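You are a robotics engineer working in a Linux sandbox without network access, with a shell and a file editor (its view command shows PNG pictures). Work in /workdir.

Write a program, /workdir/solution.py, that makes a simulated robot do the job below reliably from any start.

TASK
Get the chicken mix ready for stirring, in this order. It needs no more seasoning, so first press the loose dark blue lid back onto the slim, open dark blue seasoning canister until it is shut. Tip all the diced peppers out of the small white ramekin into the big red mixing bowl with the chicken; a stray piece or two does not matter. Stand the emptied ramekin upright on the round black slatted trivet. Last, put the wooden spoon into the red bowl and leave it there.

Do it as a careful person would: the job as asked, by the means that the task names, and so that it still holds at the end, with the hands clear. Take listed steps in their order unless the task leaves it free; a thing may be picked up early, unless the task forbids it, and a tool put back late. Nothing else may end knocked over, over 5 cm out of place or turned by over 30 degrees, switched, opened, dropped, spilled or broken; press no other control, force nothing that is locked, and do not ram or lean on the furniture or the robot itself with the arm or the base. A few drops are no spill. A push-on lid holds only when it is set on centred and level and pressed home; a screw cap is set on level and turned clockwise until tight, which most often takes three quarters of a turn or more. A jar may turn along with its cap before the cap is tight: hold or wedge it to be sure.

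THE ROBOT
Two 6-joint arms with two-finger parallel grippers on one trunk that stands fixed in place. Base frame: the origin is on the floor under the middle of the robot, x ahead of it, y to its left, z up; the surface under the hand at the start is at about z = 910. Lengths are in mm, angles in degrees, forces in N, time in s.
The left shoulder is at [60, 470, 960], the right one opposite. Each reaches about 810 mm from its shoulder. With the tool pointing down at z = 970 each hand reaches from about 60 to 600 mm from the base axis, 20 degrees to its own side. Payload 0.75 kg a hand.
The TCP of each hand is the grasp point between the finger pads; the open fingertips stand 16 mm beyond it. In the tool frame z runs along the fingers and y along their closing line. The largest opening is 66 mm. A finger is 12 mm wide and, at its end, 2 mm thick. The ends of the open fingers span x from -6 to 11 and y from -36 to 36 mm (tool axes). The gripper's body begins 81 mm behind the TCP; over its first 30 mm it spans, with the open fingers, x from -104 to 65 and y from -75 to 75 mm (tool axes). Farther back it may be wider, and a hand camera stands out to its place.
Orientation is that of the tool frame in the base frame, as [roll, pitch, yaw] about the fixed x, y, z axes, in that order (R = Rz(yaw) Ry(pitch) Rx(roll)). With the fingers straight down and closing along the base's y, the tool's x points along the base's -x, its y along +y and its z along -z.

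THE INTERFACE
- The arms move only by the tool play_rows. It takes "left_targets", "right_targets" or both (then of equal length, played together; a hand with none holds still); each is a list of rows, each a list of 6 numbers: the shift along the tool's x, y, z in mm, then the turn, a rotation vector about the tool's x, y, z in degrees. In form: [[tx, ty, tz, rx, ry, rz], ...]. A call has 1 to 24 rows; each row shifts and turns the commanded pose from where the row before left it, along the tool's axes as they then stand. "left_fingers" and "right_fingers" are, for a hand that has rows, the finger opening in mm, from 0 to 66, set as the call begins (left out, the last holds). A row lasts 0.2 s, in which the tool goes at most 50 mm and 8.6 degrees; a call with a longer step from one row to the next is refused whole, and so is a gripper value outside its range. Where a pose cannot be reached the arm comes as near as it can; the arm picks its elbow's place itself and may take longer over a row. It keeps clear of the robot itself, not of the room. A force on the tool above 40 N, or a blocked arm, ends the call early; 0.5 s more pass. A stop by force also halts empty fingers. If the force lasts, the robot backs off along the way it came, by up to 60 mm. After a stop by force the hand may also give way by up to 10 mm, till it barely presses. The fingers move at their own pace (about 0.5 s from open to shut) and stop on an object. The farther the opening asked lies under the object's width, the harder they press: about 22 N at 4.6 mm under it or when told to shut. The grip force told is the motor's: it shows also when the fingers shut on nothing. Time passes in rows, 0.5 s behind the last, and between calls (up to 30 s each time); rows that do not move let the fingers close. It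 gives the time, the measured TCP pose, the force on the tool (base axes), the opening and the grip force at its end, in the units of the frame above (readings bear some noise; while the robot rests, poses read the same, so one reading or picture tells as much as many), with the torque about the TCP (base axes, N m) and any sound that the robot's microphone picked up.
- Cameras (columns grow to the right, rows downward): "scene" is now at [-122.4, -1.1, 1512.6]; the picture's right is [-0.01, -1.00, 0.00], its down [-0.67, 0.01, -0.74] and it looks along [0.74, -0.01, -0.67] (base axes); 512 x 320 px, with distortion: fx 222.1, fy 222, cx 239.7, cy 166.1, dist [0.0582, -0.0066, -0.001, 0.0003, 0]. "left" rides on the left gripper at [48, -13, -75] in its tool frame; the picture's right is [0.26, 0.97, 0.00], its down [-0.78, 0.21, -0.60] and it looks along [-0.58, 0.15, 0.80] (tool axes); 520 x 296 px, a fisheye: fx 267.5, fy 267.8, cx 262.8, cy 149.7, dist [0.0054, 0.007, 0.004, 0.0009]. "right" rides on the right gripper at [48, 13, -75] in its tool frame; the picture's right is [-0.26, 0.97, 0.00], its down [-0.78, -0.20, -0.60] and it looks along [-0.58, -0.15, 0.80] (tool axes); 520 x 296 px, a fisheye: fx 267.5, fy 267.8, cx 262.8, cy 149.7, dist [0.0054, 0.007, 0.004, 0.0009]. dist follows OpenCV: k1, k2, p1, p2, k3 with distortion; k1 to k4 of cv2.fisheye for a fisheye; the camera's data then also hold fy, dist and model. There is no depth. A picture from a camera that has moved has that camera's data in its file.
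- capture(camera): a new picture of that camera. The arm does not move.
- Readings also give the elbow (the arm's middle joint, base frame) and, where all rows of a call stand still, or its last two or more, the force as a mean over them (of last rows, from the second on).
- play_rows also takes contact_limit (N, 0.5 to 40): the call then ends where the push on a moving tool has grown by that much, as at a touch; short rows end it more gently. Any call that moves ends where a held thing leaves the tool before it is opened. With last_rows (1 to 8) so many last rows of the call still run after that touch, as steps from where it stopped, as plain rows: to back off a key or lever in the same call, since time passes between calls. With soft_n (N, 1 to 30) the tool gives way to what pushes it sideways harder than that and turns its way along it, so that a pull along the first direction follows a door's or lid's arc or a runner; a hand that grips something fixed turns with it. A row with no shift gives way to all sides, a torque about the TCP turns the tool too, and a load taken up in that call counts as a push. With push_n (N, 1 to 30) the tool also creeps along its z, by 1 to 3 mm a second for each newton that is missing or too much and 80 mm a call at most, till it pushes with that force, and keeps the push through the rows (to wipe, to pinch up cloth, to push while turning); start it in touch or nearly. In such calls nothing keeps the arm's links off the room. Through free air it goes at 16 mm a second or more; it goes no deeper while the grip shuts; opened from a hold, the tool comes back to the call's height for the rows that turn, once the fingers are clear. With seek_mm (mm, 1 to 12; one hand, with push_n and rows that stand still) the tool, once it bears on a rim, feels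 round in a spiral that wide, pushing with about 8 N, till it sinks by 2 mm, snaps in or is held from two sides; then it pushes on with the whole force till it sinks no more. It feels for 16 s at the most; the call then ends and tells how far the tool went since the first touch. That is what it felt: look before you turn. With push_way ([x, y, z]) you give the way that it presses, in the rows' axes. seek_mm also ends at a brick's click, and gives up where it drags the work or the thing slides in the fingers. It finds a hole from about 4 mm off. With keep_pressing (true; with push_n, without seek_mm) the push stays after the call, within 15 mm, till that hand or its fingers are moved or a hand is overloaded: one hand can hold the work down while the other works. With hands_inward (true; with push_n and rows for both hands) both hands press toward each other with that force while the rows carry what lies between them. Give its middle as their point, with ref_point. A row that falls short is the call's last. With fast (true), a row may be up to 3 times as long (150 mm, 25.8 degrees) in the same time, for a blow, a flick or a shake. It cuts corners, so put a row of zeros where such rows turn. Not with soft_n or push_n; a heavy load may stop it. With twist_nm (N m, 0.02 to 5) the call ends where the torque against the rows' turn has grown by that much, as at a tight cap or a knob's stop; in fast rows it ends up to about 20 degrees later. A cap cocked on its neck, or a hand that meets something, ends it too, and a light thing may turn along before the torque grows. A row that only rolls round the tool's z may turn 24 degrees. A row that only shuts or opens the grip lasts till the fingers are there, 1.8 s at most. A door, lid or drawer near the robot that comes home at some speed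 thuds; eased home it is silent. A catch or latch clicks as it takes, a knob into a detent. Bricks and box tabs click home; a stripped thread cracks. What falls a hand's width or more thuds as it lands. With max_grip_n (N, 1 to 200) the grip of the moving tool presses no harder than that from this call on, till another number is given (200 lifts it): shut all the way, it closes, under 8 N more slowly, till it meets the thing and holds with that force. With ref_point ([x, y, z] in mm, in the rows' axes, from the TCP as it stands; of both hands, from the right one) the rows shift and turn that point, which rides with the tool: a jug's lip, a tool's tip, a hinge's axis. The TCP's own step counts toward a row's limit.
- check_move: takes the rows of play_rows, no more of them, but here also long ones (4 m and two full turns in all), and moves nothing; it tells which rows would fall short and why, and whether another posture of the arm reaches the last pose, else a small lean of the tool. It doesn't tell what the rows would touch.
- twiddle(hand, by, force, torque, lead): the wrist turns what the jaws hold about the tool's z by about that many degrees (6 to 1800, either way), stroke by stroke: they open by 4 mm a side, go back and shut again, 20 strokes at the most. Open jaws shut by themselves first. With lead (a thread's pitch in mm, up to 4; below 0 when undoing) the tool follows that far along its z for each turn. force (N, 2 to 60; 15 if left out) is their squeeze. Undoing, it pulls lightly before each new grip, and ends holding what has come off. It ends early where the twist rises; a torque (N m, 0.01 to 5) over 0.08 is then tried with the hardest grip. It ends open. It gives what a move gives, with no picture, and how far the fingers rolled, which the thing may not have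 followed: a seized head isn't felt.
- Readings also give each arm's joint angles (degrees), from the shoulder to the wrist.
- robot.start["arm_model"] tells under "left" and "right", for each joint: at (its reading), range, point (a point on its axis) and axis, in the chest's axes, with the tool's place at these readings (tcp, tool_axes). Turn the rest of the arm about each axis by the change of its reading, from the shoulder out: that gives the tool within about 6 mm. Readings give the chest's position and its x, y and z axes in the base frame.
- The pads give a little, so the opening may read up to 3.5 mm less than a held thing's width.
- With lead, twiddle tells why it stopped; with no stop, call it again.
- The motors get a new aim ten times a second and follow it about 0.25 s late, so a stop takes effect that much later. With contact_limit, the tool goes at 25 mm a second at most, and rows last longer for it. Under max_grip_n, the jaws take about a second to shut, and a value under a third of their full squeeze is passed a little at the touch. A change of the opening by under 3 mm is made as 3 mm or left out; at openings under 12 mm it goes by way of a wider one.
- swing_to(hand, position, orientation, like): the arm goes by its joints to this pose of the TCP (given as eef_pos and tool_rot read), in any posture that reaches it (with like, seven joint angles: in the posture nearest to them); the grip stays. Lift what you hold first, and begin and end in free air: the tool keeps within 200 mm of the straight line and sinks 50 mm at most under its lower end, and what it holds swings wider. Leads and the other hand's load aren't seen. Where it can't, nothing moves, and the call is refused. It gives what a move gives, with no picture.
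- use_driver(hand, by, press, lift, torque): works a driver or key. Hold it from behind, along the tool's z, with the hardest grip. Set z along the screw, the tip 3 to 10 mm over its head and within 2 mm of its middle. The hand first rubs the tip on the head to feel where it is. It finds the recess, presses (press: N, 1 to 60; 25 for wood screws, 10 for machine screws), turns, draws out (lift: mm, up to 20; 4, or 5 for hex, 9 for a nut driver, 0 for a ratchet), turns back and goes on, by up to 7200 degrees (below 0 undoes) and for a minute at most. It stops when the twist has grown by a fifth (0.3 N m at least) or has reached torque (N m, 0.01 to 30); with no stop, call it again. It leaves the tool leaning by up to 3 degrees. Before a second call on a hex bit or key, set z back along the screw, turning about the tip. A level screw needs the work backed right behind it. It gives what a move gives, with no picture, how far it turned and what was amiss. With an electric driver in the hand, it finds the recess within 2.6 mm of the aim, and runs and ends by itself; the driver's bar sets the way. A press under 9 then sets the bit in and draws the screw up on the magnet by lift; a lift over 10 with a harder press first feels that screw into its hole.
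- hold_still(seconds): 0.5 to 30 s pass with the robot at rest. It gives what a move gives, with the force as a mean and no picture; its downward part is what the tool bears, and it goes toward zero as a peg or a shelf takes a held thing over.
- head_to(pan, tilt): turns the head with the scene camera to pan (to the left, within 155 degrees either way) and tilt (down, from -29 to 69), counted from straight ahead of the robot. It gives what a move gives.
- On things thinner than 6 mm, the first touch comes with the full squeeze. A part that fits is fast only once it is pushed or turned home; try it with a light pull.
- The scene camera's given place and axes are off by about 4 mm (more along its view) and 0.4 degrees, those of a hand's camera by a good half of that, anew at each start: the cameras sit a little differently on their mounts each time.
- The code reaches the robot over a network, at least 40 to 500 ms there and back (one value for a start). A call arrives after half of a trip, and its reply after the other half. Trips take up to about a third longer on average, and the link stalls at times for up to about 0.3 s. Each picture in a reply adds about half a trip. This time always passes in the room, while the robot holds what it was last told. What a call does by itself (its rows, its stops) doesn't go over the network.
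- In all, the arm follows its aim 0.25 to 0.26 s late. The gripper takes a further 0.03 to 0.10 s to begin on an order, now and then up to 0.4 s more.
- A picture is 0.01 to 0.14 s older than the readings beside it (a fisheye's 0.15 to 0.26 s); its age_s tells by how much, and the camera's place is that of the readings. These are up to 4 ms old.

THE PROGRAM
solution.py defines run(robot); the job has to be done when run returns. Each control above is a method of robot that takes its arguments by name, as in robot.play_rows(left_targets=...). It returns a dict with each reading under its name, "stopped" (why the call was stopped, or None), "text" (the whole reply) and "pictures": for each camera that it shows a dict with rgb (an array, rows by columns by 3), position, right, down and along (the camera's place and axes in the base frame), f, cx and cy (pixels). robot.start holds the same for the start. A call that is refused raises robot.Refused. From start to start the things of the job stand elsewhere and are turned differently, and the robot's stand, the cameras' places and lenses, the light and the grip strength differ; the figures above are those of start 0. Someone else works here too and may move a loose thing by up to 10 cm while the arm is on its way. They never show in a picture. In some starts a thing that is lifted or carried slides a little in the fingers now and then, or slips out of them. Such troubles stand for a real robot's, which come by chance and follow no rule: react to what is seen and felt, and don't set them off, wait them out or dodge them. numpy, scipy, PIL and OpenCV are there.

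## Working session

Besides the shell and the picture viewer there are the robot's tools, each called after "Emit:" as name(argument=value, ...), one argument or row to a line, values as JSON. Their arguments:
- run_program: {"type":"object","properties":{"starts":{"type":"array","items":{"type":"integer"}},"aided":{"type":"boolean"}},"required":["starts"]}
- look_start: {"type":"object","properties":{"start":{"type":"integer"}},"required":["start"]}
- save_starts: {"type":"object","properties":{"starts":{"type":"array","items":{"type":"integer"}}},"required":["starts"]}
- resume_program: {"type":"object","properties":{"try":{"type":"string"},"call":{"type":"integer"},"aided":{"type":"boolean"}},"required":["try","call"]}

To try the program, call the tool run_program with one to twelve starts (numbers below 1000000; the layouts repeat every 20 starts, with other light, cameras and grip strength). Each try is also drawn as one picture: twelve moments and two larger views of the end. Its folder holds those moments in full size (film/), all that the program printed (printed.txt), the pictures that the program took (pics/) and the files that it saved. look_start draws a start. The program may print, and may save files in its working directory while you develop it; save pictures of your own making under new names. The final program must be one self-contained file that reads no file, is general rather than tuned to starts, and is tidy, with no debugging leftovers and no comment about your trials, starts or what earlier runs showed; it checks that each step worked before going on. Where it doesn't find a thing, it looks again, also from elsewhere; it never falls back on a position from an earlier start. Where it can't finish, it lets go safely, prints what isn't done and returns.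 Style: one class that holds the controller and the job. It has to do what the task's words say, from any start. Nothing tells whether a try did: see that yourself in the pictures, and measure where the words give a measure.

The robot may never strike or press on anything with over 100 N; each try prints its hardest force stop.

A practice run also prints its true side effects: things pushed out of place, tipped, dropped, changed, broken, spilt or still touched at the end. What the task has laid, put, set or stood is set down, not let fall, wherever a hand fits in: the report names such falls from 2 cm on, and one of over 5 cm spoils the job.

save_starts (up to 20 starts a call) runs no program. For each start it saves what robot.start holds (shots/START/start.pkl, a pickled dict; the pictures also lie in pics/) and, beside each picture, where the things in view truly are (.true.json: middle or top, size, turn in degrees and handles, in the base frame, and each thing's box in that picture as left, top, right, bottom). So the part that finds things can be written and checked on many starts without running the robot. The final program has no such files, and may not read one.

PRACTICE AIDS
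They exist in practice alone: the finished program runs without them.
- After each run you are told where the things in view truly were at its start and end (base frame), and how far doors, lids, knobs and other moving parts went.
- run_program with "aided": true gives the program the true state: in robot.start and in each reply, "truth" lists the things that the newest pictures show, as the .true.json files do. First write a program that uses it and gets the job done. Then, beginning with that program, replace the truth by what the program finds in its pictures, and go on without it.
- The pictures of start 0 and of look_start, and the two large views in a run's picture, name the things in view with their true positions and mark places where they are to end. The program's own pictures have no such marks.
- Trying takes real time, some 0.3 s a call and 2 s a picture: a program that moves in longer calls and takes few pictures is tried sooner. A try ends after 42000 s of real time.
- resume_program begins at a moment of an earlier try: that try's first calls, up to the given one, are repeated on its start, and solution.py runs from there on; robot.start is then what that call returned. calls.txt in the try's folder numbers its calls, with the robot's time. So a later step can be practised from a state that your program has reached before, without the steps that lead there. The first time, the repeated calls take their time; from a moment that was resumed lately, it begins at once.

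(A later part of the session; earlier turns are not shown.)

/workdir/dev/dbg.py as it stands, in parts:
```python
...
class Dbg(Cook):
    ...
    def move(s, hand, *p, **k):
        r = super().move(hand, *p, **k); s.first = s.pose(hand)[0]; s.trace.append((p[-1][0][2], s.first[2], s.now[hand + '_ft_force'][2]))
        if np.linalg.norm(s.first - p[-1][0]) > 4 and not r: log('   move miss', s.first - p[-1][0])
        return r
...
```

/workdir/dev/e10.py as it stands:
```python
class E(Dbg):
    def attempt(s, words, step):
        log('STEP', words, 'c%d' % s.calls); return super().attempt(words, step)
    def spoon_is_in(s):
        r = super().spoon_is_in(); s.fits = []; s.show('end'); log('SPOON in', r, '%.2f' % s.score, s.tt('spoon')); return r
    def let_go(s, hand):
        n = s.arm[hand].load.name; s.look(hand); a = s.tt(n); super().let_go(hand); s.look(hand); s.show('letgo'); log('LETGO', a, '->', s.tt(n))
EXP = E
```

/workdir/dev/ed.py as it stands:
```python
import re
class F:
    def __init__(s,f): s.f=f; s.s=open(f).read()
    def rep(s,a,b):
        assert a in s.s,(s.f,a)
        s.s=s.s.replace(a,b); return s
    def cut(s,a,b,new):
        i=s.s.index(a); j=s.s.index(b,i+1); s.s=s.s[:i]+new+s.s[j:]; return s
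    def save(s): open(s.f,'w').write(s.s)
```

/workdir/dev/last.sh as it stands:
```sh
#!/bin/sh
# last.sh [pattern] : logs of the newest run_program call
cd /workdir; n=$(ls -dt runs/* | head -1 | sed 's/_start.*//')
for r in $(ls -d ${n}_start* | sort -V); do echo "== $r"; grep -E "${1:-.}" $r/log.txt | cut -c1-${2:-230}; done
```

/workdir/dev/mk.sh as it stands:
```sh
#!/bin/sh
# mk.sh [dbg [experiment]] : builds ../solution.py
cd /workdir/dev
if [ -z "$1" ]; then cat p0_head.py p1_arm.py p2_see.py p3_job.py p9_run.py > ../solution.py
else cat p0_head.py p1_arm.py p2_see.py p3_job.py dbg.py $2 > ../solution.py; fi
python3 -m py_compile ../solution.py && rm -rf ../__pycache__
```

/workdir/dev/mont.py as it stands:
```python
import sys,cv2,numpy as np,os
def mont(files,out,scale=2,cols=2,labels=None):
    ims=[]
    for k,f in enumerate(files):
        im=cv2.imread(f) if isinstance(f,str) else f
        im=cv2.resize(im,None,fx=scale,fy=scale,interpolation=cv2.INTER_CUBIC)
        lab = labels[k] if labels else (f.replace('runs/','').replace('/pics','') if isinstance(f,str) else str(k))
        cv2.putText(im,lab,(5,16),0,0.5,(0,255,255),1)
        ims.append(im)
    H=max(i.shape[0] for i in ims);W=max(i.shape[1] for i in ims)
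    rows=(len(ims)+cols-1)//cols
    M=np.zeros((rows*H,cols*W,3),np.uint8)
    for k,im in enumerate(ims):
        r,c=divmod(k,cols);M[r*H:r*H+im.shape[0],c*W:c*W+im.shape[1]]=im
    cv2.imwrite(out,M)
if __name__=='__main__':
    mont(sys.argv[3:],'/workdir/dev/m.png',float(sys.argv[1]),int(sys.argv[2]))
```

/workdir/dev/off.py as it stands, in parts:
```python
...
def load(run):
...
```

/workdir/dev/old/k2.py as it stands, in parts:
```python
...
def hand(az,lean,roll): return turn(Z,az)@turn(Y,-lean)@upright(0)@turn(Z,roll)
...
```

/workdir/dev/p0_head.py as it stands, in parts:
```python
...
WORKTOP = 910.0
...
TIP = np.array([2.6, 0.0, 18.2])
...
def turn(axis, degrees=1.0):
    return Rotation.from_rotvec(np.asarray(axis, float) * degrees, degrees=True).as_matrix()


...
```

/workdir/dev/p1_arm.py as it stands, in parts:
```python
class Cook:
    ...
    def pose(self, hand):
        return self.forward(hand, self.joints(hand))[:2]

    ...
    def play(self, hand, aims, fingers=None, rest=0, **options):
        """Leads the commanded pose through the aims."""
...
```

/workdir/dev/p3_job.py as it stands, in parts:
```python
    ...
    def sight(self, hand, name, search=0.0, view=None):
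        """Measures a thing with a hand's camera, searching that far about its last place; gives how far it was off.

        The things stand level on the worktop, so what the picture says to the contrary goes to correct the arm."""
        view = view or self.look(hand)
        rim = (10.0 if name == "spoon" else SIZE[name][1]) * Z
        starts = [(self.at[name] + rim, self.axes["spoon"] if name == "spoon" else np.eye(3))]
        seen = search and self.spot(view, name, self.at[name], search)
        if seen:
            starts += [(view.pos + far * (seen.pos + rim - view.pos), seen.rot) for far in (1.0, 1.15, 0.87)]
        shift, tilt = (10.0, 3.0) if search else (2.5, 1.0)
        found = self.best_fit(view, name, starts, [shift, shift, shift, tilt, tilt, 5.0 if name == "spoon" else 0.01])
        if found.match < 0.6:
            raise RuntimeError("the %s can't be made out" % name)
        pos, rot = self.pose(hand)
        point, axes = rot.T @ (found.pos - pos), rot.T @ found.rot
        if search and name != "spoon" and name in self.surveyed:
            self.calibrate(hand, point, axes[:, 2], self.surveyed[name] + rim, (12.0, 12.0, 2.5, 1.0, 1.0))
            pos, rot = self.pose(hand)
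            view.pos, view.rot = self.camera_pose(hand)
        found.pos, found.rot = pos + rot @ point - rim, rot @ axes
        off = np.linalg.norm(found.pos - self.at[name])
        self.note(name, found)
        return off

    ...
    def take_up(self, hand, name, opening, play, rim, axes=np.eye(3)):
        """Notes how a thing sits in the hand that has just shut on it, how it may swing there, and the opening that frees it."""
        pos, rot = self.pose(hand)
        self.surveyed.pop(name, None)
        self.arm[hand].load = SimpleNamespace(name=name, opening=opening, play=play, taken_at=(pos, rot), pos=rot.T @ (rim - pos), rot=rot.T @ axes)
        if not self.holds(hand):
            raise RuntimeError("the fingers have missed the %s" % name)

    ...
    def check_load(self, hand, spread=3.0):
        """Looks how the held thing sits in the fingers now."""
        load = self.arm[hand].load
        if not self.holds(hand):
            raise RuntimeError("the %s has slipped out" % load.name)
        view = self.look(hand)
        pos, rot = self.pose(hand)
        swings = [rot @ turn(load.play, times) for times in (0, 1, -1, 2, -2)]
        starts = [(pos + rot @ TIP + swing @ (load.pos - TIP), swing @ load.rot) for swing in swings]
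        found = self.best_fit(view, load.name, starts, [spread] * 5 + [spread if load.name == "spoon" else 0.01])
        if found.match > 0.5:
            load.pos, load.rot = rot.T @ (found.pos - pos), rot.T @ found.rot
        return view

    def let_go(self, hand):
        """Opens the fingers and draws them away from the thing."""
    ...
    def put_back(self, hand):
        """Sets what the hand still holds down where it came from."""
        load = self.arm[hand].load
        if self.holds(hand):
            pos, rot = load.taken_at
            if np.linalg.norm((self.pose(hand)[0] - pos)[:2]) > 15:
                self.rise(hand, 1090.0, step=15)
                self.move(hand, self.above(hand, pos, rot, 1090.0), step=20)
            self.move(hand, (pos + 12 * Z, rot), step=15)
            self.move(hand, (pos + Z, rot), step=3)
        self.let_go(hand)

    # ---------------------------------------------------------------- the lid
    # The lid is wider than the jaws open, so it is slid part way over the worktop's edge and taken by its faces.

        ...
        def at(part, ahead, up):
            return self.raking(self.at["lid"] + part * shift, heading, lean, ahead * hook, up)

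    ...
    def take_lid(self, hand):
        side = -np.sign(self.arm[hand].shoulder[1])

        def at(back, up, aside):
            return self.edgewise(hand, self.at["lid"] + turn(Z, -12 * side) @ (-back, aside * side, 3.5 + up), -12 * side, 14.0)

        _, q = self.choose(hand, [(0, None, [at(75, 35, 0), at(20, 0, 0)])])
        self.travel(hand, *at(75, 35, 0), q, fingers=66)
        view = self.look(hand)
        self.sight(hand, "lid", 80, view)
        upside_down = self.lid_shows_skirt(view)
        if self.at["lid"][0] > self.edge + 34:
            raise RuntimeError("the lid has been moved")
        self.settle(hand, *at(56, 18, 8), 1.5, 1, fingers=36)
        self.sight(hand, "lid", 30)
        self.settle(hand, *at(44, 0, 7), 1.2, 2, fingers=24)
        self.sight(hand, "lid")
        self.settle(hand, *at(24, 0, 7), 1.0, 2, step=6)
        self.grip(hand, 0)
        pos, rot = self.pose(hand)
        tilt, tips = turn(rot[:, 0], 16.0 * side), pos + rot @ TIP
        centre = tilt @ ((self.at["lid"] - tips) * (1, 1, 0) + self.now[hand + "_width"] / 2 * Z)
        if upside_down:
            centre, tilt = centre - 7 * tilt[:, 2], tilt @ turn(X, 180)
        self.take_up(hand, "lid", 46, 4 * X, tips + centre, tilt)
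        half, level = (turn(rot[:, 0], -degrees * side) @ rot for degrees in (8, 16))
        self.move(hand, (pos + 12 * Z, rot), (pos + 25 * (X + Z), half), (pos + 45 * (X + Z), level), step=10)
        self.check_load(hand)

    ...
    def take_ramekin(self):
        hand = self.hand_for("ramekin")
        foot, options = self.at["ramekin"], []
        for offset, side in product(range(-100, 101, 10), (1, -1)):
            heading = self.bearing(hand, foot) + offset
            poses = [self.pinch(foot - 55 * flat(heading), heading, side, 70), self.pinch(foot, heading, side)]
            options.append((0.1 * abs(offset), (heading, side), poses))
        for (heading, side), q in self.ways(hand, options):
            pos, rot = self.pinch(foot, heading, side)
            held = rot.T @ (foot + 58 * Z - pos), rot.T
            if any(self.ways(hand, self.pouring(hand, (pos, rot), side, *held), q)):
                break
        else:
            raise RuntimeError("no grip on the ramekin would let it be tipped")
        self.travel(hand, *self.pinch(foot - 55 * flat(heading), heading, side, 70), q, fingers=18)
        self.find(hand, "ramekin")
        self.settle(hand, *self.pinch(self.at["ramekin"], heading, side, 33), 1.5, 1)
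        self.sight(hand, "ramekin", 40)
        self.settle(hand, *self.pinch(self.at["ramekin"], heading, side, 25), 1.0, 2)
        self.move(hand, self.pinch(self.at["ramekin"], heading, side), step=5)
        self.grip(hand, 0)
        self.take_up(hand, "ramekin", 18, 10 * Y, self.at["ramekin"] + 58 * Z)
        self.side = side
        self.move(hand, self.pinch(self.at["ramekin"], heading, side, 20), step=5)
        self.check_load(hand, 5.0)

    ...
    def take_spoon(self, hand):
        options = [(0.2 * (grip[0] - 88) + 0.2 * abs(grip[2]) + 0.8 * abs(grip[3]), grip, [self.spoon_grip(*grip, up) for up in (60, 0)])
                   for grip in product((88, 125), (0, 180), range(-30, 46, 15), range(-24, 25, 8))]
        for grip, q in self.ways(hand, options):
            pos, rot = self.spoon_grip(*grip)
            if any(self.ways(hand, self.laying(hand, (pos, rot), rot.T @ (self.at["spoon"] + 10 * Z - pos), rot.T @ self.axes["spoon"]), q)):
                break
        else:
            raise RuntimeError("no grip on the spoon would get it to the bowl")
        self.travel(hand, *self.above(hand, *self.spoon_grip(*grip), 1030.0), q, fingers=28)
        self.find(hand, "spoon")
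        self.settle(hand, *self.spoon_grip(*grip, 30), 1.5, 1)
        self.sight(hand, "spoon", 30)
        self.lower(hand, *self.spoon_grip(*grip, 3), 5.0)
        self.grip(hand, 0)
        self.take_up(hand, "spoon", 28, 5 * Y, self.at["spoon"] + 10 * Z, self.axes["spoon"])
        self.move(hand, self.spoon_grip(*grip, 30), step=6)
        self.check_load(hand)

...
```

```bash
cd /workdir/dev; python3 - <<'EOF'
from ed import *
F('p3_job.py').rep('''        swings = [rot @ turn(load.play, times) for times in (0, 1, -1, 2, -2)]
        starts = [(pos + rot @ TIP + swing @ (load.pos - TIP), swing @ load.rot) for swing in swings]
''','''        swings = sorted({(x * load.play[0], y * load.play[1], 0) for x, y in product(range(-1, 2), range(-2, 3))}, key=np.linalg.norm)
        starts = [(pos + rot @ (TIP + turn(swing) @ (load.pos - TIP)), rot @ turn(swing) @ load.rot) for swing in swings]
''').rep('"lid", 46, 4 * X,','"lid", 46, (6, 0),').rep('"ramekin", 18, 10 * Y,','"ramekin", 18, (12, 10),').rep('"spoon", 28, 5 * Y,','"spoon", 28, (0, 5),').rep('''how it may swing there, and the opening that frees it."""''','''how it may swing there about x and y, and the opening that frees it."""''').rep('''for far in (1.0, 1.15, 0.87)]
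''','''for far in (1.0, 1.15, 0.87)]
        elif search and name == "ramekin":  # when empty, it has no colour to be spotted by
            starts += [(starts[0][0] + (x, y, 0), np.eye(3)) for x, y in product((0, 22, -22, 44, -44), repeat=2)]
''').rep('''            self.move(hand, (pos + Z, rot), step=3)
        self.let_go(hand)
''','''            self.move(hand, (pos + Z, rot), step=3)
        pos, rot = self.pose(hand)
        self.at[load.name] = (pos + rot @ load.pos) * (1, 1, 0) + WORKTOP * Z
        self.let_go(hand)
''').rep('''"""Sets what the hand still holds down where it came from."""''','''"""Sets what the hand still holds down where it came from; what has slipped out is expected beneath the hand."""''').save()
EOF
./mk.sh dbg e10.py
```

```text
(no output)
```

Emit:
run_program(
  starts=[15,16,3,4,5,6,7,9],
  aided=true,
)

```text
start 15: the program ran to its end; ended at 239 s after 171 calls; force stops 0; side effects: none; picture: runs/055_start15/film.png
truly, at the start (base frame, mm): seasoning canister middle [500.0, -180.0, 965.0], turned -90.0 degrees; ramekin middle [460.0, 290.0, 939.0], turned -90.0 degrees; mixing bowl middle [500.0, 50.0, 966.0], turned -90.0 degrees; trivet middle [440.0, 460.0, 919.0], turned -90.0 degrees; wooden spoon middle [637.0, -245.0, 922.0], turned -89.0 degrees; canister lid middle [440.0, -280.0, 914.0], turned -90.0 degrees
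truly, at the end (base frame, mm): seasoning canister middle [503.0, -181.0, 965.0], turned -90.0 degrees; ramekin middle [449.0, 465.0, 957.0], turned -70.0 degrees; mixing bowl middle [500.0, 50.0, 966.0], turned -90.0 degrees; trivet middle [440.0, 460.0, 919.0], turned -90.0 degrees; wooden spoon middle [506.0, 125.0, 1008.0], turned -83.0 degrees; canister lid middle [503.0, -181.0, 1018.0], turned -79.0 degrees
truly, parts that move: right pan cupboard door turns from 0 (shut) to 108 (open) degrees: 0 at the start, 0 to 0 on the way, 0 at the end; top worktop unit drawer slides from 0 (shut) to 475 (open) mm: 0 at the start, 0 to 0 on the way, 0 at the end; second worktop unit drawer slides from 0 (shut) to 475 (open) mm: 0 at the start, 0 to 0 on the way, 0 at the end
done

start 16: the program ran to its end; ended at 236 s after 181 calls; force stops 0; side effects: none; picture: runs/055_start16/film.png
truly, at the start (base frame, mm): seasoning canister middle [450.0, -280.0, 965.0], turned -90.0 degrees; ramekin middle [410.0, 190.0, 939.0], turned -90.0 degrees; mixing bowl middle [450.0, -50.0, 966.0], turned -90.0 degrees; trivet middle [390.0, 360.0, 919.0], turned -90.0 degrees; wooden spoon middle [587.0, -345.0, 922.0], turned -89.0 degrees; canister lid middle [390.0, -380.0, 914.0], turned -90.0 degrees; spoon rest middle [587.0, -335.0, 917.0], turned -89.0 degrees; top worktop unit drawer middle [508.0, 370.0, 780.0], slid to 0.0 (shut 0.0, open 475.0)
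truly, at the end (base frame, mm): seasoning canister middle [450.0, -280.0, 965.0], turned -90.0 degrees; ramekin middle [393.0, 365.0, 957.0], turned -109.0 degrees; mixing bowl middle [450.0, -50.0, 966.0], turned -90.0 degrees; trivet middle [390.0, 360.0, 919.0], turned -90.0 degrees; wooden spoon middle [445.0, 38.0, 1012.0], turned -89.0 degrees; canister lid middle [450.0, -280.0, 1018.0], turned -77.0 degrees; spoon rest middle [589.0, -335.0, 917.0], turned -89.0 degrees; top worktop unit drawer middle [508.0, 370.0, 780.0], slid to 0.0 (shut 0.0, open 475.0)
truly, parts that move: top worktop unit drawer slides from 0 (shut) to 475 (open) mm: 0 at the start, 0 to 0 on the way, 0 at the end; right pan cupboard door turns from 0 (shut) to 108 (open) degrees: 0 at the start, 0 to 0 on the way, 0 at the end; left pan cupboard door turns from 0 (shut) to 108 (open) degrees: 0 at the start, 0 to 0 on the way, 0 at the end; second worktop unit drawer slides from 0 (shut) to 475 (open) mm: 0 at the start, 0 to 0 on the way, 0 at the end
done

start 3: the program ran to its end; ended at 278 s after 207 calls; force stops 0; side effects: none; picture: runs/055_start3/film.png
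truly, at the start (base frame, mm): seasoning canister middle [400.0, -280.0, 965.0], turned -90.0 degrees; ramekin middle [360.0, 190.0, 939.0], turned -90.0 degrees; mixing bowl middle [400.0, -50.0, 966.0], turned -90.0 degrees; trivet middle [340.0, 360.0, 919.0], turned -90.0 degrees; wooden spoon middle [537.0, -345.0, 922.0], turned -89.0 degrees; canister lid middle [340.0, -380.0, 914.0], turned -90.0 degrees; spoon rest middle [537.0, -335.0, 917.0], turned -89.0 degrees; top worktop unit drawer middle [458.0, 370.0, 780.0], slid to 0.0 (shut 0.0, open 475.0)
truly, at the end (base frame, mm): seasoning canister middle [400.0, -280.0, 965.0], turned -90.0 degrees; ramekin middle [331.0, 366.0, 957.0], turned -151.0 degrees; mixing bowl middle [400.0, -50.0, 966.0], turned -90.0 degrees; trivet middle [340.0, 360.0, 919.0], turned -90.0 degrees; wooden spoon middle [399.0, 27.0, 1009.0], turned -92.0 degrees; canister lid middle [400.0, -280.0, 1018.0], turned -77.0 degrees; spoon rest middle [537.0, -335.0, 917.0], turned -89.0 degrees; top worktop unit drawer middle [458.0, 370.0, 780.0], slid to 0.0 (shut 0.0, open 475.0); chip bowl middle [580.0, -750.0, 953.0], turned -90.0 degrees
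truly, parts that move: top worktop unit drawer slides from 0 (shut) to 475 (open) mm: 0 at the start, 0 to 0 on the way, 0 at the end; right pan cupboard door turns from 0 (shut) to 108 (open) degrees: 0 at the start, 0 to 0 on the way, 0 at the end; left pan cupboard door turns from 0 (shut) to 108 (open) degrees: 0 at the start, 0 to 0 on the way, 0 at the end; second worktop unit drawer slides from 0 (shut) to 475 (open) mm: 0 at the start, 0 to 0 on the way, 0 at the end
done

start 4: the program ran to its end; ended at 284 s after 185 calls; force stops 0; side effects: none; picture: runs/055_start4/film.png
truly, at the start (base frame, mm): seasoning canister middle [400.0, -280.0, 965.0], turned -90.0 degrees; ramekin middle [360.0, 190.0, 939.0], turned -90.0 degrees; mixing bowl middle [400.0, -50.0, 966.0], turned -90.0 degrees; trivet middle [340.0, 360.0, 919.0], turned -90.0 degrees; wooden spoon middle [537.0, -345.0, 922.0], turned -89.0 degrees; canister lid middle [340.0, -380.0, 914.0], turned -90.0 degrees; spoon rest middle [537.0, -335.0, 917.0], turned -89.0 degrees; top worktop unit drawer middle [458.0, 370.0, 780.0], slid to 0.0 (shut 0.0, open 475.0)
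truly, at the end (base frame, mm): seasoning canister middle [404.0, -280.0, 965.0], turned -91.0 degrees; ramekin middle [333.0, 355.0, 957.0], turned -136.0 degrees; mixing bowl middle [400.0, -50.0, 966.0], turned -90.0 degrees; trivet middle [340.0, 360.0, 919.0], turned -90.0 degrees; wooden spoon middle [389.0, 19.0, 1008.0], turned -91.0 degrees; canister lid middle [404.0, -280.0, 1018.0], turned -89.0 degrees; spoon rest middle [537.0, -335.0, 917.0], turned -89.0 degrees; top worktop unit drawer middle [458.0, 370.0, 780.0], slid to 0.0 (shut 0.0, open 475.0)
truly, parts that move: top worktop unit drawer slides from 0 (shut) to 475 (open) mm: 0 at the start, 0 to 0 on the way, 0 at the end; right pan cupboard door turns from 0 (shut) to 108 (open) degrees: 0 at the start, 0 to 0 on the way, 0 at the end; left pan cupboard door turns from 0 (shut) to 108 (open) degrees: 0 at the start, 0 to 0 on the way, 0 at the end; second worktop unit drawer slides from 0 (shut) to 475 (open) mm: 0 at the start, 0 to 0 on the way, 0 at the end
done

start 5: the program ran to its end; ended at 256 s after 177 calls; force stops 0; side effects: none; picture: runs/055_start5/film.png
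truly, at the start (base frame, mm): seasoning canister middle [400.0, -230.0, 965.0], turned -90.0 degrees; ramekin middle [360.0, 240.0, 939.0], turned -90.0 degrees; mixing bowl middle [400.0, 0.0, 966.0], turned -90.0 degrees; trivet middle [340.0, 410.0, 919.0], turned -90.0 degrees; wooden spoon middle [537.0, -295.0, 922.0], turned -89.0 degrees; canister lid middle [340.0, -330.0, 914.0], turned -90.0 degrees; spoon rest middle [537.0, -285.0, 917.0], turned -89.0 degrees; top worktop unit drawer middle [458.0, 420.0, 780.0], slid to 0.0 (shut 0.0, open 475.0); chip bowl middle [580.0, -700.0, 953.0], turned -90.0 degrees
truly, at the end (base frame, mm): seasoning canister middle [406.0, -230.0, 965.0], turned -90.0 degrees; ramekin middle [342.0, 417.0, 957.0], turned -158.0 degrees; mixing bowl middle [400.0, 0.0, 966.0], turned -90.0 degrees; trivet middle [340.0, 410.0, 919.0], turned -90.0 degrees; wooden spoon middle [350.0, 72.0, 1013.0], turned -76.0 degrees; canister lid middle [406.0, -230.0, 1018.0], turned -80.0 degrees; spoon rest middle [537.0, -285.0, 917.0], turned -89.0 degrees; top worktop unit drawer middle [458.0, 420.0, 780.0], slid to 0.0 (shut 0.0, open 475.0); chip bowl middle [580.0, -700.0, 953.0], turned -90.0 degrees
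truly, parts that move: top worktop unit drawer slides from 0 (shut) to 475 (open) mm: 0 at the start, 0 to 0 on the way, 0 at the end; right pan cupboard door turns from 0 (shut) to 108 (open) degrees: 0 at the start, 0 to 0 on the way, 0 at the end; left pan cupboard door turns from 0 (shut) to 108 (open) degrees: 0 at the start, 0 to 0 on the way, 0 at the end; second worktop unit drawer slides from 0 (shut) to 475 (open) mm: 0 at the start, 0 to 0 on the way, 0 at the end
done

start 6: the program ran to its end; ended at 228 s after 171 calls; force stops 0; side effects: none; picture: runs/055_start6/film.png
truly, at the start (base frame, mm): seasoning canister middle [400.0, -280.0, 965.0], turned -90.0 degrees; ramekin middle [360.0, 190.0, 939.0], turned -90.0 degrees; mixing bowl middle [400.0, -50.0, 966.0], turned -90.0 degrees; trivet middle [340.0, 360.0, 919.0], turned -90.0 degrees; wooden spoon middle [537.0, -345.0, 922.0], turned -89.0 degrees; canister lid middle [340.0, -380.0, 914.0], turned -90.0 degrees; spoon rest middle [537.0, -335.0, 917.0], turned -89.0 degrees; top worktop unit drawer middle [458.0, 370.0, 780.0], slid to 0.0 (shut 0.0, open 475.0)
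truly, at the end (base frame, mm): seasoning canister middle [399.0, -281.0, 965.0], turned -89.0 degrees; ramekin middle [334.0, 369.0, 957.0], turned -132.0 degrees; mixing bowl middle [400.0, -50.0, 966.0], turned -90.0 degrees; trivet middle [340.0, 360.0, 919.0], turned -90.0 degrees; wooden spoon middle [402.0, 27.0, 1010.0], turned -93.0 degrees; canister lid middle [399.0, -281.0, 1018.0], turned -78.0 degrees; spoon rest middle [536.0, -335.0, 917.0], turned -89.0 degrees; top worktop unit drawer middle [458.0, 370.0, 780.0], slid to 0.0 (shut 0.0, open 475.0); chip bowl middle [580.0, -750.0, 953.0], turned -90.0 degrees
truly, parts that move: top worktop unit drawer slides from 0 (shut) to 475 (open) mm: 0 at the start, 0 to 0 on the way, 0 at the end; right pan cupboard door turns from 0 (shut) to 108 (open) degrees: 0 at the start, 0 to 0 on the way, 0 at the end; left pan cupboard door turns from 0 (shut) to 108 (open) degrees: 0 at the start, 0 to 0 on the way, 0 at the end; second worktop unit drawer slides from 0 (shut) to 475 (open) mm: 0 at the start, 0 to 0 on the way, 0 at the end
done

start 7: the program ran to its end; ended at 361 s after 221 calls; force stops 0; side effects: none; picture: runs/055_start7/film.png
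truly, at the start (base frame, mm): seasoning canister middle [400.0, -280.0, 965.0], turned -90.0 degrees; ramekin middle [360.0, 190.0, 939.0], turned -90.0 degrees; mixing bowl middle [400.0, -50.0, 966.0], turned -90.0 degrees; trivet middle [340.0, 360.0, 919.0], turned -90.0 degrees; wooden spoon middle [537.0, -345.0, 922.0], turned -89.0 degrees; canister lid middle [340.0, -380.0, 914.0], turned -90.0 degrees; spoon rest middle [537.0, -335.0, 917.0], turned -89.0 degrees; top worktop unit drawer middle [458.0, 370.0, 780.0], slid to 0.0 (shut 0.0, open 475.0)
truly, at the end (base frame, mm): seasoning canister middle [400.0, -281.0, 965.0], turned -89.0 degrees; ramekin middle [341.0, 364.0, 957.0], turned -133.0 degrees; mixing bowl middle [400.0, -50.0, 966.0], turned -90.0 degrees; trivet middle [340.0, 360.0, 919.0], turned -90.0 degrees; wooden spoon middle [417.0, 21.0, 1008.0], turned -107.0 degrees; canister lid middle [400.0, -281.0, 1018.0], turned -89.0 degrees; spoon rest middle [538.0, -335.0, 917.0], turned -89.0 degrees; top worktop unit drawer middle [458.0, 370.0, 780.0], slid to 0.0 (shut 0.0, open 475.0); chip bowl middle [580.0, -750.0, 953.0], turned -90.0 degrees
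truly, parts that move: top worktop unit drawer slides from 0 (shut) to 475 (open) mm: 0 at the start, 0 to 0 on the way, 0 at the end; right pan cupboard door turns from 0 (shut) to 108 (open) degrees: 0 at the start, 0 to 0 on the way, 0 at the end; left pan cupboard door turns from 0 (shut) to 108 (open) degrees: 0 at the start, 0 to 0 on the way, 0 at the end; second worktop unit drawer slides from 0 (shut) to 475 (open) mm: 0 at the start, 0 to 0 on the way, 0 at the end
could not shut the canister: the canister can't be made out
done

start 9: the program ran to its end; ended at 259 s after 181 calls; force stops 0; side effects: none; picture: runs/055_start9/film.png
truly, at the start (base frame, mm): seasoning canister middle [400.0, -230.0, 965.0], turned -90.0 degrees; ramekin middle [360.0, 240.0, 939.0], turned -90.0 degrees; mixing bowl middle [400.0, 0.0, 966.0], turned -90.0 degrees; trivet middle [340.0, 410.0, 919.0], turned -90.0 degrees; wooden spoon middle [537.0, -295.0, 922.0], turned -89.0 degrees; canister lid middle [340.0, -330.0, 914.0], turned -90.0 degrees; spoon rest middle [537.0, -285.0, 917.0], turned -89.0 degrees; top worktop unit drawer middle [458.0, 420.0, 780.0], slid to 0.0 (shut 0.0, open 475.0); chip bowl middle [580.0, -700.0, 953.0], turned -90.0 degrees
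truly, at the end (base frame, mm): seasoning canister middle [404.0, -230.0, 965.0], turned -91.0 degrees; ramekin middle [345.0, 409.0, 957.0], turned -168.0 degrees; mixing bowl middle [400.0, 0.0, 966.0], turned -90.0 degrees; trivet middle [340.0, 410.0, 919.0], turned -90.0 degrees; wooden spoon middle [349.0, 66.0, 1012.0], turned -76.0 degrees; canister lid middle [404.0, -230.0, 1018.0], turned -77.0 degrees; spoon rest middle [538.0, -285.0, 917.0], turned -89.0 degrees; top worktop unit drawer middle [458.0, 420.0, 780.0], slid to 0.0 (shut 0.0, open 475.0); chip bowl middle [580.0, -700.0, 953.0], turned -90.0 degrees
truly, parts that move: top worktop unit drawer slides from 0 (shut) to 475 (open) mm: 0 at the start, 0 to 0 on the way, 0 at the end; right pan cupboard door turns from 0 (shut) to 108 (open) degrees: 0 at the start, 0 to 0 on the way, 0 at the end; left pan cupboard door turns from 0 (shut) to 108 (open) degrees: 0 at the start, 0 to 0 on the way, 0 at the end; second worktop unit drawer slides from 0 (shut) to 475 (open) mm: 0 at the start, 0 to 0 on the way, 0 at the end
done
```

```bash
cd /workdir/dev; ./last.sh 'LID|STOP|PRINT|LETGO|SPOON|Error|upside down True' 170
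```

```text
== runs/055_start3
LETGO lid [389.0, -277.0, 1024.0] tilt 0 yaw -82.0 -> lid [388.0, -277.0, 1021.0] tilt 9 yaw -82.0
LID down v19 c60 err [1.5 7.8] match 0.68 score 1.00 lid-can -12,3,56 t9 high 346 can 400,-280
LID down v20 c76 err [-0.1  8.6] match 0.99 score 0.59 lid-can 3,0,57 t5 high 180 can 400,-280
LID high 190.0
LID down v23 c96 err [1.3 8.3] match 1.00 score 0.69 lid-can 0,0,55 t0 high 180 can 400,-280
LID high None
LETGO ramekin [331.0, 366.0, 959.0] tilt 3 yaw -151.0 -> ramekin [331.0, 366.0, 957.0] tilt 0 yaw -151.0
SPOON in False 0.00 spoon [537.0, -345.0, 922.0] tilt 0 yaw -89.0
LETGO spoon [400.0, 31.0, 1009.0] tilt 25 yaw -92.0 -> spoon [399.0, 27.0, 1009.0] tilt 24 yaw -92.0
SPOON in True 0.85 spoon [399.0, 27.0, 1009.0] tilt 24 yaw -92.0
PRINT done
== runs/055_start4
LETGO lid [388.0, -279.0, 1025.0] tilt 3 yaw -87.0 -> lid [388.0, -279.0, 1022.0] tilt 10 yaw -87.0
LID down v17 c57 err [5.5 3.5] match 0.64 score 0.98 lid-can -12,1,57 t10 high 355 can 400,-280
LID down v18 c73 err [3.9 3.7] match 1.00 score 0.95 lid-can 0,0,55 t0 high 180 can 405,-280
LID high None
LETGO ramekin [333.0, 355.0, 958.0] tilt 1 yaw -136.0 -> ramekin [333.0, 355.0, 957.0] tilt 0 yaw -136.0
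SPOON in False 0.00 spoon [537.0, -345.0, 922.0] tilt 0 yaw -89.0
LETGO spoon [389.0, 21.0, 1007.0] tilt 22 yaw -91.0 -> spoon [389.0, 20.0, 1008.0] tilt 23 yaw -92.0
SPOON in True 0.81 spoon [389.0, 19.0, 1008.0] tilt 23 yaw -91.0
PRINT done
== runs/055_start5
LETGO lid [385.0, -230.0, 1025.0] tilt 0 yaw -72.0 -> lid [385.0, -230.0, 1022.0] tilt 11 yaw -73.0
LID down v17 c55 err [ 8.5 -9.6] match 0.63 score 0.76 lid-can -15,0,57 t11 high 0 can 400,-230
LID down v18 c71 err [ 7.7 -8.9] match 0.82 score 0.91 lid-can 1,0,55 t0 high 180 can 406,-230
LID high None
LETGO ramekin [342.0, 417.0, 957.0] tilt 0 yaw -158.0 -> ramekin [342.0, 417.0, 957.0] tilt 0 yaw -158.0
SPOON in False 0.00 spoon [537.0, -295.0, 922.0] tilt 0 yaw -89.0
LETGO spoon [349.0, 74.0, 1014.0] tilt 22 yaw -76.0 -> spoon [350.0, 72.0, 1013.0] tilt 22 yaw -76.0
SPOON in True 0.88 spoon [350.0, 72.0, 1013.0] tilt 22 yaw -76.0
PRINT done
== runs/055_start6
LETGO lid [385.0, -280.0, 1027.0] tilt 6 yaw -72.0 -> lid [384.0, -280.0, 1021.0] tilt 11 yaw -73.0
LID down v17 c57 err [ 0.5 13.3] match 0.54 score 0.71 lid-can -16,0,56 t11 high 0 can 400,-280
LID down v18 c72 err [-1.1 13.5] match 1.00 score 0.83 lid-can 0,0,55 t0 high 180 can 399,-281
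LID high None
LETGO ramekin [335.0, 368.0, 959.0] tilt 3 yaw -132.0 -> ramekin [334.0, 369.0, 957.0] tilt 0 yaw -132.0
SPOON in False 0.00 spoon [537.0, -345.0, 922.0] tilt 0 yaw -89.0
LETGO spoon [402.0, 29.0, 1011.0] tilt 24 yaw -93.0 -> spoon [402.0, 27.0, 1010.0] tilt 26 yaw -93.0
SPOON in True 0.95 spoon [402.0, 27.0, 1010.0] tilt 26 yaw -93.0
PRINT done
== runs/055_start7
PRINT could not shut the canister: the canister can't be made out
LETGO lid [232.0, -231.0, 918.0] tilt 7 yaw -92.0 -> lid [230.0, -231.0, 914.0] tilt 0 yaw -91.0
LETGO lid [382.0, -277.0, 1026.0] tilt 4 yaw -93.0 -> lid [382.0, -276.0, 1021.0] tilt 12 yaw -93.0
LID down v28 c92 err [0.7 1. ] match 0.59 score 0.98 lid-can -18,5,56 t12 high 344 can 400,-281
LID down v29 c108 err [-1.3  1.2] match 0.59 score 0.95 lid-can 0,0,55 t0 high 180 can 400,-281
LID high None
LETGO ramekin [343.0, 364.0, 958.0] tilt 2 yaw -134.0 -> ramekin [341.0, 364.0, 957.0] tilt 0 yaw -133.0
SPOON in False 0.00 spoon [537.0, -345.0, 922.0] tilt 0 yaw -89.0
LETGO spoon [418.0, 22.0, 1008.0] tilt 22 yaw -107.0 -> spoon [417.0, 21.0, 1008.0] tilt 21 yaw -107.0
SPOON in True 0.93 spoon [417.0, 21.0, 1008.0] tilt 21 yaw -107.0
PRINT done
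== runs/055_start9
LETGO lid [387.0, -230.0, 1024.0] tilt 1 yaw -67.0 -> lid [386.0, -230.0, 1022.0] tilt 10 yaw -67.0
LID down v17 c55 err [ 7.3 -5.4] match 0.66 score 0.79 lid-can -14,0,57 t10 high 0 can 400,-230
LID down v18 c71 err [ 5.  -7.2] match 0.76 score 0.94 lid-can 0,0,55 t0 high 180 can 404,-229
LID high None
LETGO ramekin [345.0, 409.0, 958.0] tilt 1 yaw -167.0 -> ramekin [345.0, 409.0, 957.0] tilt 0 yaw -168.0
SPOON in False 0.00 spoon [537.0, -295.0, 922.0] tilt 0 yaw -89.0
LETGO spoon [348.0, 70.0, 1014.0] tilt 21 yaw -75.0 -> spoon [349.0, 66.0, 1012.0] tilt 21 yaw -76.0
SPOON in True 0.93 spoon [349.0, 66.0, 1012.0] tilt 21 yaw -76.0
PRINT done
== runs/055_start15
LETGO lid [484.0, -179.0, 1024.0] tilt 1 yaw -72.0 -> lid [484.0, -179.0, 1021.0] tilt 11 yaw -72.0
LID down v18 c54 err [  9.9 -11.6] match 0.62 score 0.89 lid-can -16,1,56 t11 high 356 can 500,-180
LID down v19 c70 err [  7.8 -12.7] match 1.00 score 0.99 lid-can 0,0,55 t0 high 180 can 503,-180
LID high None
LETGO ramekin [449.0, 465.0, 958.0] tilt 1 yaw -70.0 -> ramekin [449.0, 465.0, 957.0] tilt 0 yaw -70.0
SPOON in False 0.00 spoon [637.0, -245.0, 922.0] tilt 0 yaw -89.0
LETGO spoon [501.0, 131.0, 1012.0] tilt 22 yaw -85.0 -> spoon [506.0, 126.0, 1008.0] tilt 34 yaw -83.0
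SPOON in True 0.65 spoon [506.0, 125.0, 1008.0] tilt 35 yaw -83.0
PRINT done
== runs/055_start16
LETGO lid [433.0, -279.0, 1026.0] tilt 4 yaw -72.0 -> lid [432.0, -279.0, 1021.0] tilt 11 yaw -72.0
LID down v18 c57 err [  1.6 -12.2] match 0.62 score 0.87 lid-can -18,1,56 t11 high 357 can 450,-280
LID down v19 c74 err [ -0.1 -12.3] match 1.00 score 0.89 lid-can 0,0,55 t0 high 180 can 450,-280
LID high None
LETGO ramekin [393.0, 365.0, 958.0] tilt 1 yaw -109.0 -> ramekin [393.0, 365.0, 957.0] tilt 0 yaw -109.0
SPOON in False 0.00 spoon [587.0, -345.0, 922.0] tilt 0 yaw -89.0
LETGO spoon [444.0, 44.0, 1012.0] tilt 24 yaw -87.0 -> spoon [445.0, 38.0, 1012.0] tilt 24 yaw -89.0
SPOON in True 0.71 spoon [445.0, 38.0, 1012.0] tilt 24 yaw -89.0
PRINT done
```

```bash
cd /workdir; grep -n -B8 -A3 "can't be made out" runs/055_start7/log.txt | cut -c1-220; grep -h "peppers [0-9]" runs/055_*/log.txt | tr '\n' ' '; python3 dev/mont.py 0.55 2 $(ls runs/055_start7/d1[2-5]_canister.jpg) $(for s in 7 15 5; do ls runs/055_start$s/d*_end.jpg | tail -1; done)
```

```text
25- grip 0      c38 t=62 pos [ 195.7 -213.1  919.2] lead [-0.8 12.3  7.4] F [-4.   7.9 -4.8] w 7.9 g 28.8 q [ 100   18  132  -64   89 -118]
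26- load v11 lid [-4.3  3.  41.1] tilt [ 0.2 -0.2] at [ 279.8 -226.6  967.9] w 4.8 g 28.7 match 0.32/6 | true lid [279.0, -231.0, 944.0] tilt 38 yaw -92.0 canister [400.0, -280.0, 965.0] tilt 0 yaw -90.0
27- choose  [  93.   20.  133.  -78.   99. -117.]
28- load v12 lid [-4.3  3.  41.1] tilt [ 0.  -0.3] at [ 371.  -276.6 1085.2] w 4.6 g 29.1 match 0.20/6 | true lid [370.0, -282.0, 1059.0] tilt 41 yaw -90.0 canister [400.0, -280.0, 965.0] tilt 0 yaw -90.0
29- sight v12 canister [ 397.1 -275.   911.5] err [-2.9  5.   1.5] off [-1.1 -0.3  0.4  2.9  0.2  1.2] score 0.79 match 0.97/1
30-   move miss [0.7 0.9 4.7]
31- load v13 lid [-4.3  3.  41.1] tilt [-0.3  0.2] at [ 385.5 -272.1 1053.4] w 5.1 g 29.1 match 0.09/6 | true lid [386.0, -276.0, 1033.0] tilt 29 yaw -86.0 canister [401.0, -281.0, 966.0] tilt 1 yaw -90.0
32- sight v13 canister [ 397.1 -275.   911.5] err [-3.9  6.   0.5] off [-1.1 -0.3  0.4  2.9  0.2  1.2] score 0.00 match 0.18/2
33:PRINT could not shut the canister: the canister can't be made out
34-   move miss [-0.9  2.2  3.7]
35- grip 46     c51 t=84 pos [ 196.2 -214.4  919.9] lead [-2.1 12.6  3.1] F [-1.7  3.4  4.9] w 45.8 g 0.1 q [ 100   18  132  -64   89 -118]
36-LETGO lid [232.0, -231.0, 918.0] tilt 7 yaw -92.0 -> lid [230.0, -231.0, 914.0] tilt 0 yaw -91.0
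 peppers 0.000  peppers 0.000  peppers 0.000  peppers 0.000  peppers 0.000  peppers 0.000  peppers 0.000  peppers 0.000  peppers 0.000  peppers 0.000  peppers 0.000  peppers 0.000  peppers 0.000  peppers 0.000  peppers 0.000  peppers 0.000 
```

View /workdir/dev/m.png

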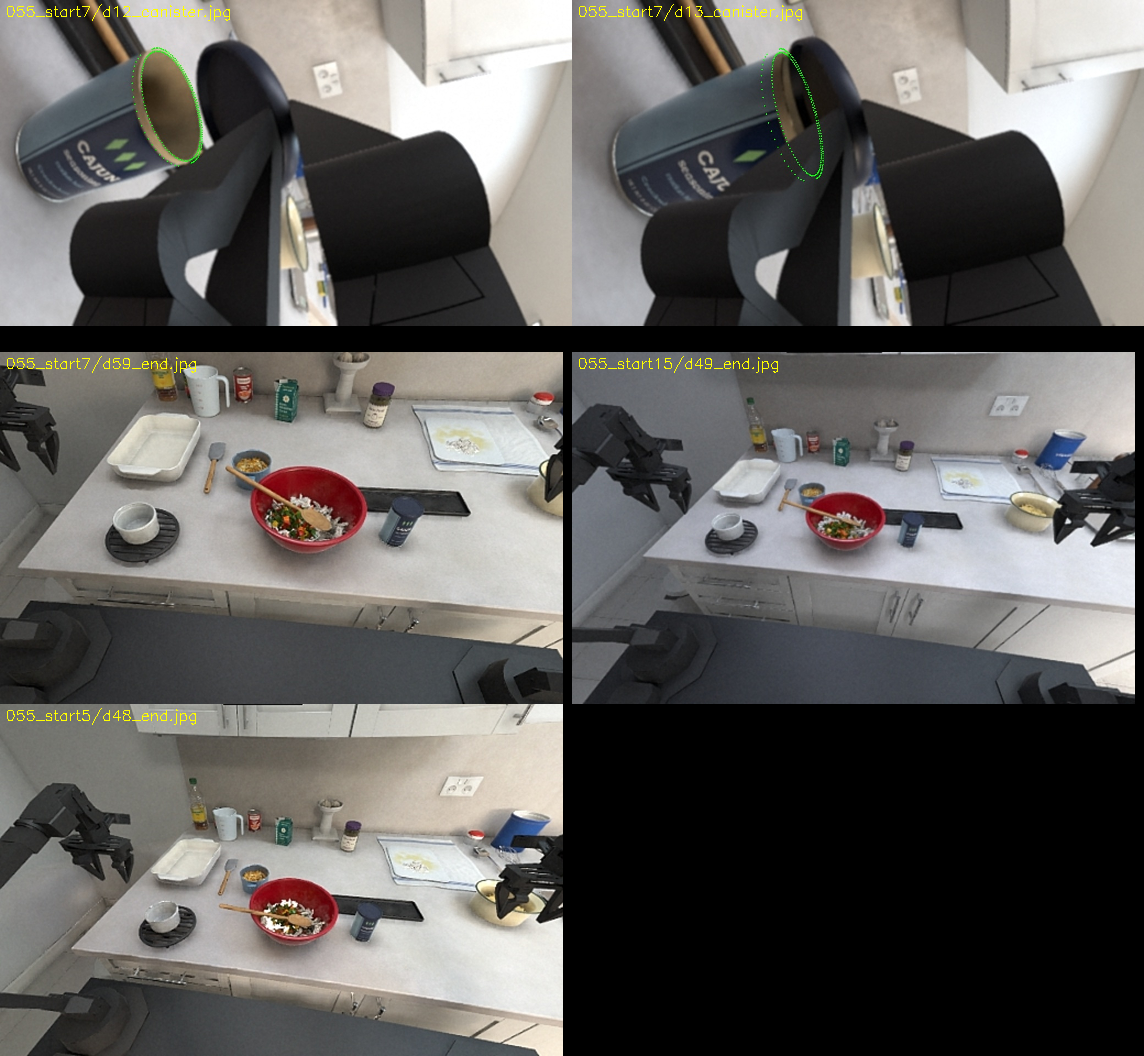

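```bash
cd /workdir; for r in runs/05[0-5]_*; do [ -f $r/log.txt ] && echo "$(basename $r): $(grep -E '^ load v[0-9]+ lid' $r/log.txt | sed -E 's/.* w ([0-9.]+) g.*match ([0-9.]+)\/.*true lid \[[^]]*\] tilt ([0-9]+).*/w\1 m\2 t\3 |/' | tr '\n' ' ')"; done | grep '|' | cut -c1-230; for r in runs/05[2-5]_*; do echo "$(basename $r): $(grep -E '^ load v[0-9]+ spoon' $r/log.txt | sed -E 's/.*tilt \[ *([-0-9. ]+)\] at.* w ([0-9.]+) g.*match ([0-9.]+)\/.*true spoon \[[^]]*\] tilt ([0-9]+).*/(\1) m\3 t\4 |/' | tr '\n' ' ')"; done | grep '|' | cut -c1-230
```

```text
050_start14: w6.1 m0.79 t2 | w6.1 m0.93 t2 | w6.1 m0.95 t1 | w6.1 m0.79 t1 | 
050_start15: w5.9 m0.79 t2 | w5.9 m0.89 t1 | w5.9 m1.00 t1 | w5.9 m0.96 t1 | w5.9 m0.69 t1 | 
050_start16: w6.1 m0.78 t0 | w6.1 m0.84 t1 | w6.1 m0.86 t1 | w6.1 m0.86 t1 | w6.1 m0.79 t0 | 
050_start17: w6.0 m0.94 t1 | w6.0 m0.94 t1 | w6.0 m0.91 t1 | w6.0 m0.77 t1 | 
050_start2: w5.8 m0.91 t2 | w6.0 m1.00 t1 | w5.8 m0.95 t5 | w5.8 m0.80 t1 | 
050_start5: w6.0 m0.84 t1 | w6.0 m1.00 t5 | w6.0 m0.96 t0 | w6.0 m0.71 t0 | 
050_start6: w6.0 m0.79 t1 | w6.0 m1.00 t4 | w6.0 m0.91 t1 | w6.0 m0.77 t0 | 
050_start7: w5.9 m1.00 t1 | w5.9 m0.96 t0 | w5.9 m0.98 t1 | w5.9 m0.73 t1 | 
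051_start14: w6.1 m0.75 t1 | w6.1 m1.00 t1 | w6.1 m0.95 t1 | w6.1 m0.75 t0 | 
051_start15: w5.9 m0.80 t2 | w5.9 m0.91 t1 | w5.9 m0.93 t1 | w5.9 m0.88 t1 | w5.9 m0.69 t1 | 
051_start16: w6.1 m0.80 t1 | w6.1 m0.98 t1 | w6.1 m0.93 t1 | w6.1 m0.84 t1 | w6.1 m0.73 t0 | 
051_start19: w6.0 m0.75 t3 | w6.0 m0.86 t1 | w6.0 m0.80 t0 | w6.0 m0.82 t1 | 
051_start5: w6.1 m0.96 t1 | w6.1 m1.00 t6 | w6.1 m1.00 t0 | w6.1 m0.74 t0 | 
051_start6: w6.0 m0.55 t3 | w5.3 m1.00 t6 | w5.3 m1.00 t3 | w5.3 m0.79 t1 | 
051_start8: w6.1 m0.60 t1 | w5.8 m0.86 t7 | w5.8 m1.00 t0 | w5.8 m0.75 t5 | w6.1 m0.84 t4 | 
051_start9: w6.5 m0.95 t1 | w6.5 m0.92 t5 | w6.5 m0.92 t4 | w6.5 m0.68 t5 | 
052_start0: w6.1 m0.76 t1 | w6.1 m0.97 t0 | w6.1 m0.85 t0 | w6.1 m0.77 t1 | 
052_start1: w6.1 m0.86 t1 | w6.1 m0.94 t0 | w6.1 m0.91 t0 | w6.1 m0.79 t1 | 
052_start15: w6.0 m0.86 t1 | w6.0 m0.91 t1 | w6.0 m0.95 t1 | w6.0 m0.88 t0 | w6.0 m0.70 t0 | 
052_start16: w5.7 m0.79 t6 | w6.1 m0.78 t2 | w6.1 m0.82 t1 | w6.1 m0.81 t1 | 
052_start2: w6.0 m0.88 t1 | w5.8 m1.00 t4 | w5.8 m1.00 t1 | w5.8 m0.76 t1 | 
052_start8: w6.1 m0.74 t2 | w0.1 m0.74 t86 | 
054_start8: w5.8 m0.92 t2 | w5.8 m0.98 t1 | w5.8 m1.00 t0 | w5.7 m0.94 t5 | w5.7 m1.00 t1 | 
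055_start15: w5.9 m0.84 t2 | w5.9 m0.89 t1 | w5.9 m0.98 t4 | w5.9 m0.95 t2 | w5.9 m0.71 t1 | 
055_start16: w5.7 m0.78 t2 | w5.7 m0.85 t2 | w5.7 m0.85 t1 | w5.7 m0.96 t4 | w5.7 m0.75 t4 | 
055_start3: w6.0 m0.65 t1 | w6.0 m0.94 t1 | w6.0 m0.96 t1 | w6.0 m0.76 t0 | 
055_start4: w6.1 m0.88 t1 | w6.1 m0.94 t1 | w6.1 m0.92 t0 | w6.1 m0.76 t3 | 
055_start5: w6.0 m0.84 t2 | w6.0 m0.95 t4 | w5.8 m0.96 t1 | w5.8 m0.79 t0 | 
055_start6: w4.9 m0.32 t16 | w4.9 m0.81 t18 | w4.8 m0.75 t19 | w4.8 m0.65 t6 | 
055_start7: w4.8 m0.32 t38 | w4.6 m0.20 t41 | w5.1 m0.09 t29 | w5.1 m0.47 t14 | w4.8 m0.84 t12 | w4.8 m0.91 t9 | w5.1 m1.00 t4 | 
055_start9: w6.5 m0.88 t1 | w6.5 m0.98 t4 | w6.5 m0.91 t1 | w6.5 m0.75 t1 | 
052_start0: (-5.8 -1.9) m0.88 t2 | (-6.3 -1.4) m0.84 t3 | (-3.9 -18.4) m0.83 t20 | (10.5  3.4) m0.84 t14 | (10.   4.9) m0.72 t14 | (2.4 -21. ) m0.89 t24 | 
052_start1: (-2.6  3.5) m0.83 t3 | (-1.1  4.4) m0.73 t3 | (1.9 -19.1) m0.77 t24 | 
052_start2: (-2.9  5.4) m0.42 t3 | (-2.7  5.3) m0.45 t3 | (-5.  -18.7) m0.50 t26 | 
054_start8: (-1.3  4.3) m0.77 t3 | (-0.1  5.1) m0.73 t3 | (0.7 -19.1) m0.81 t25 | 
055_start15: (0.9 9.2) m0.63 t2 | (0.8 6.7) m0.66 t2 | (0.3 -15.3) m0.61 t23 | 
055_start16: (-3.8  4. ) m0.50 t1 | (-2.8 -1.9) m0.56 t1 | (0.  -19.2) m0.48 t17 | 
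055_start3: (-2.9  3.8) m0.81 t2 | (-2.1  4.1) m0.83 t3 | (0.6 -19.2) m0.82 t25 | 
055_start4: (0.3 3.9) m0.77 t2 | (-0.1  4.9) m0.75 t2 | (0.9 -19.4) m0.85 t25 | 
055_start5: (-1.3  3.3) m0.73 t2 | (1.8 4.1) m0.79 t2 | (6.2 -19.1) m0.77 t24 | 
055_start6: (-3.8  1.2) m0.79 t3 | (-3.2  0.5) m0.76 t7 | (0.3 -18.4) m0.77 t23 | 
055_start7: (1.2 3.8) m0.71 t4 | (4.4 4.6) m0.75 t4 | (-5.  -19.4) m0.84 t24 | 
055_start9: (-0.2  4.2) m0.78 t3 | (1.5 4.6) m0.75 t3 | (6.6 -16.9) m0.81 t24 | 
```

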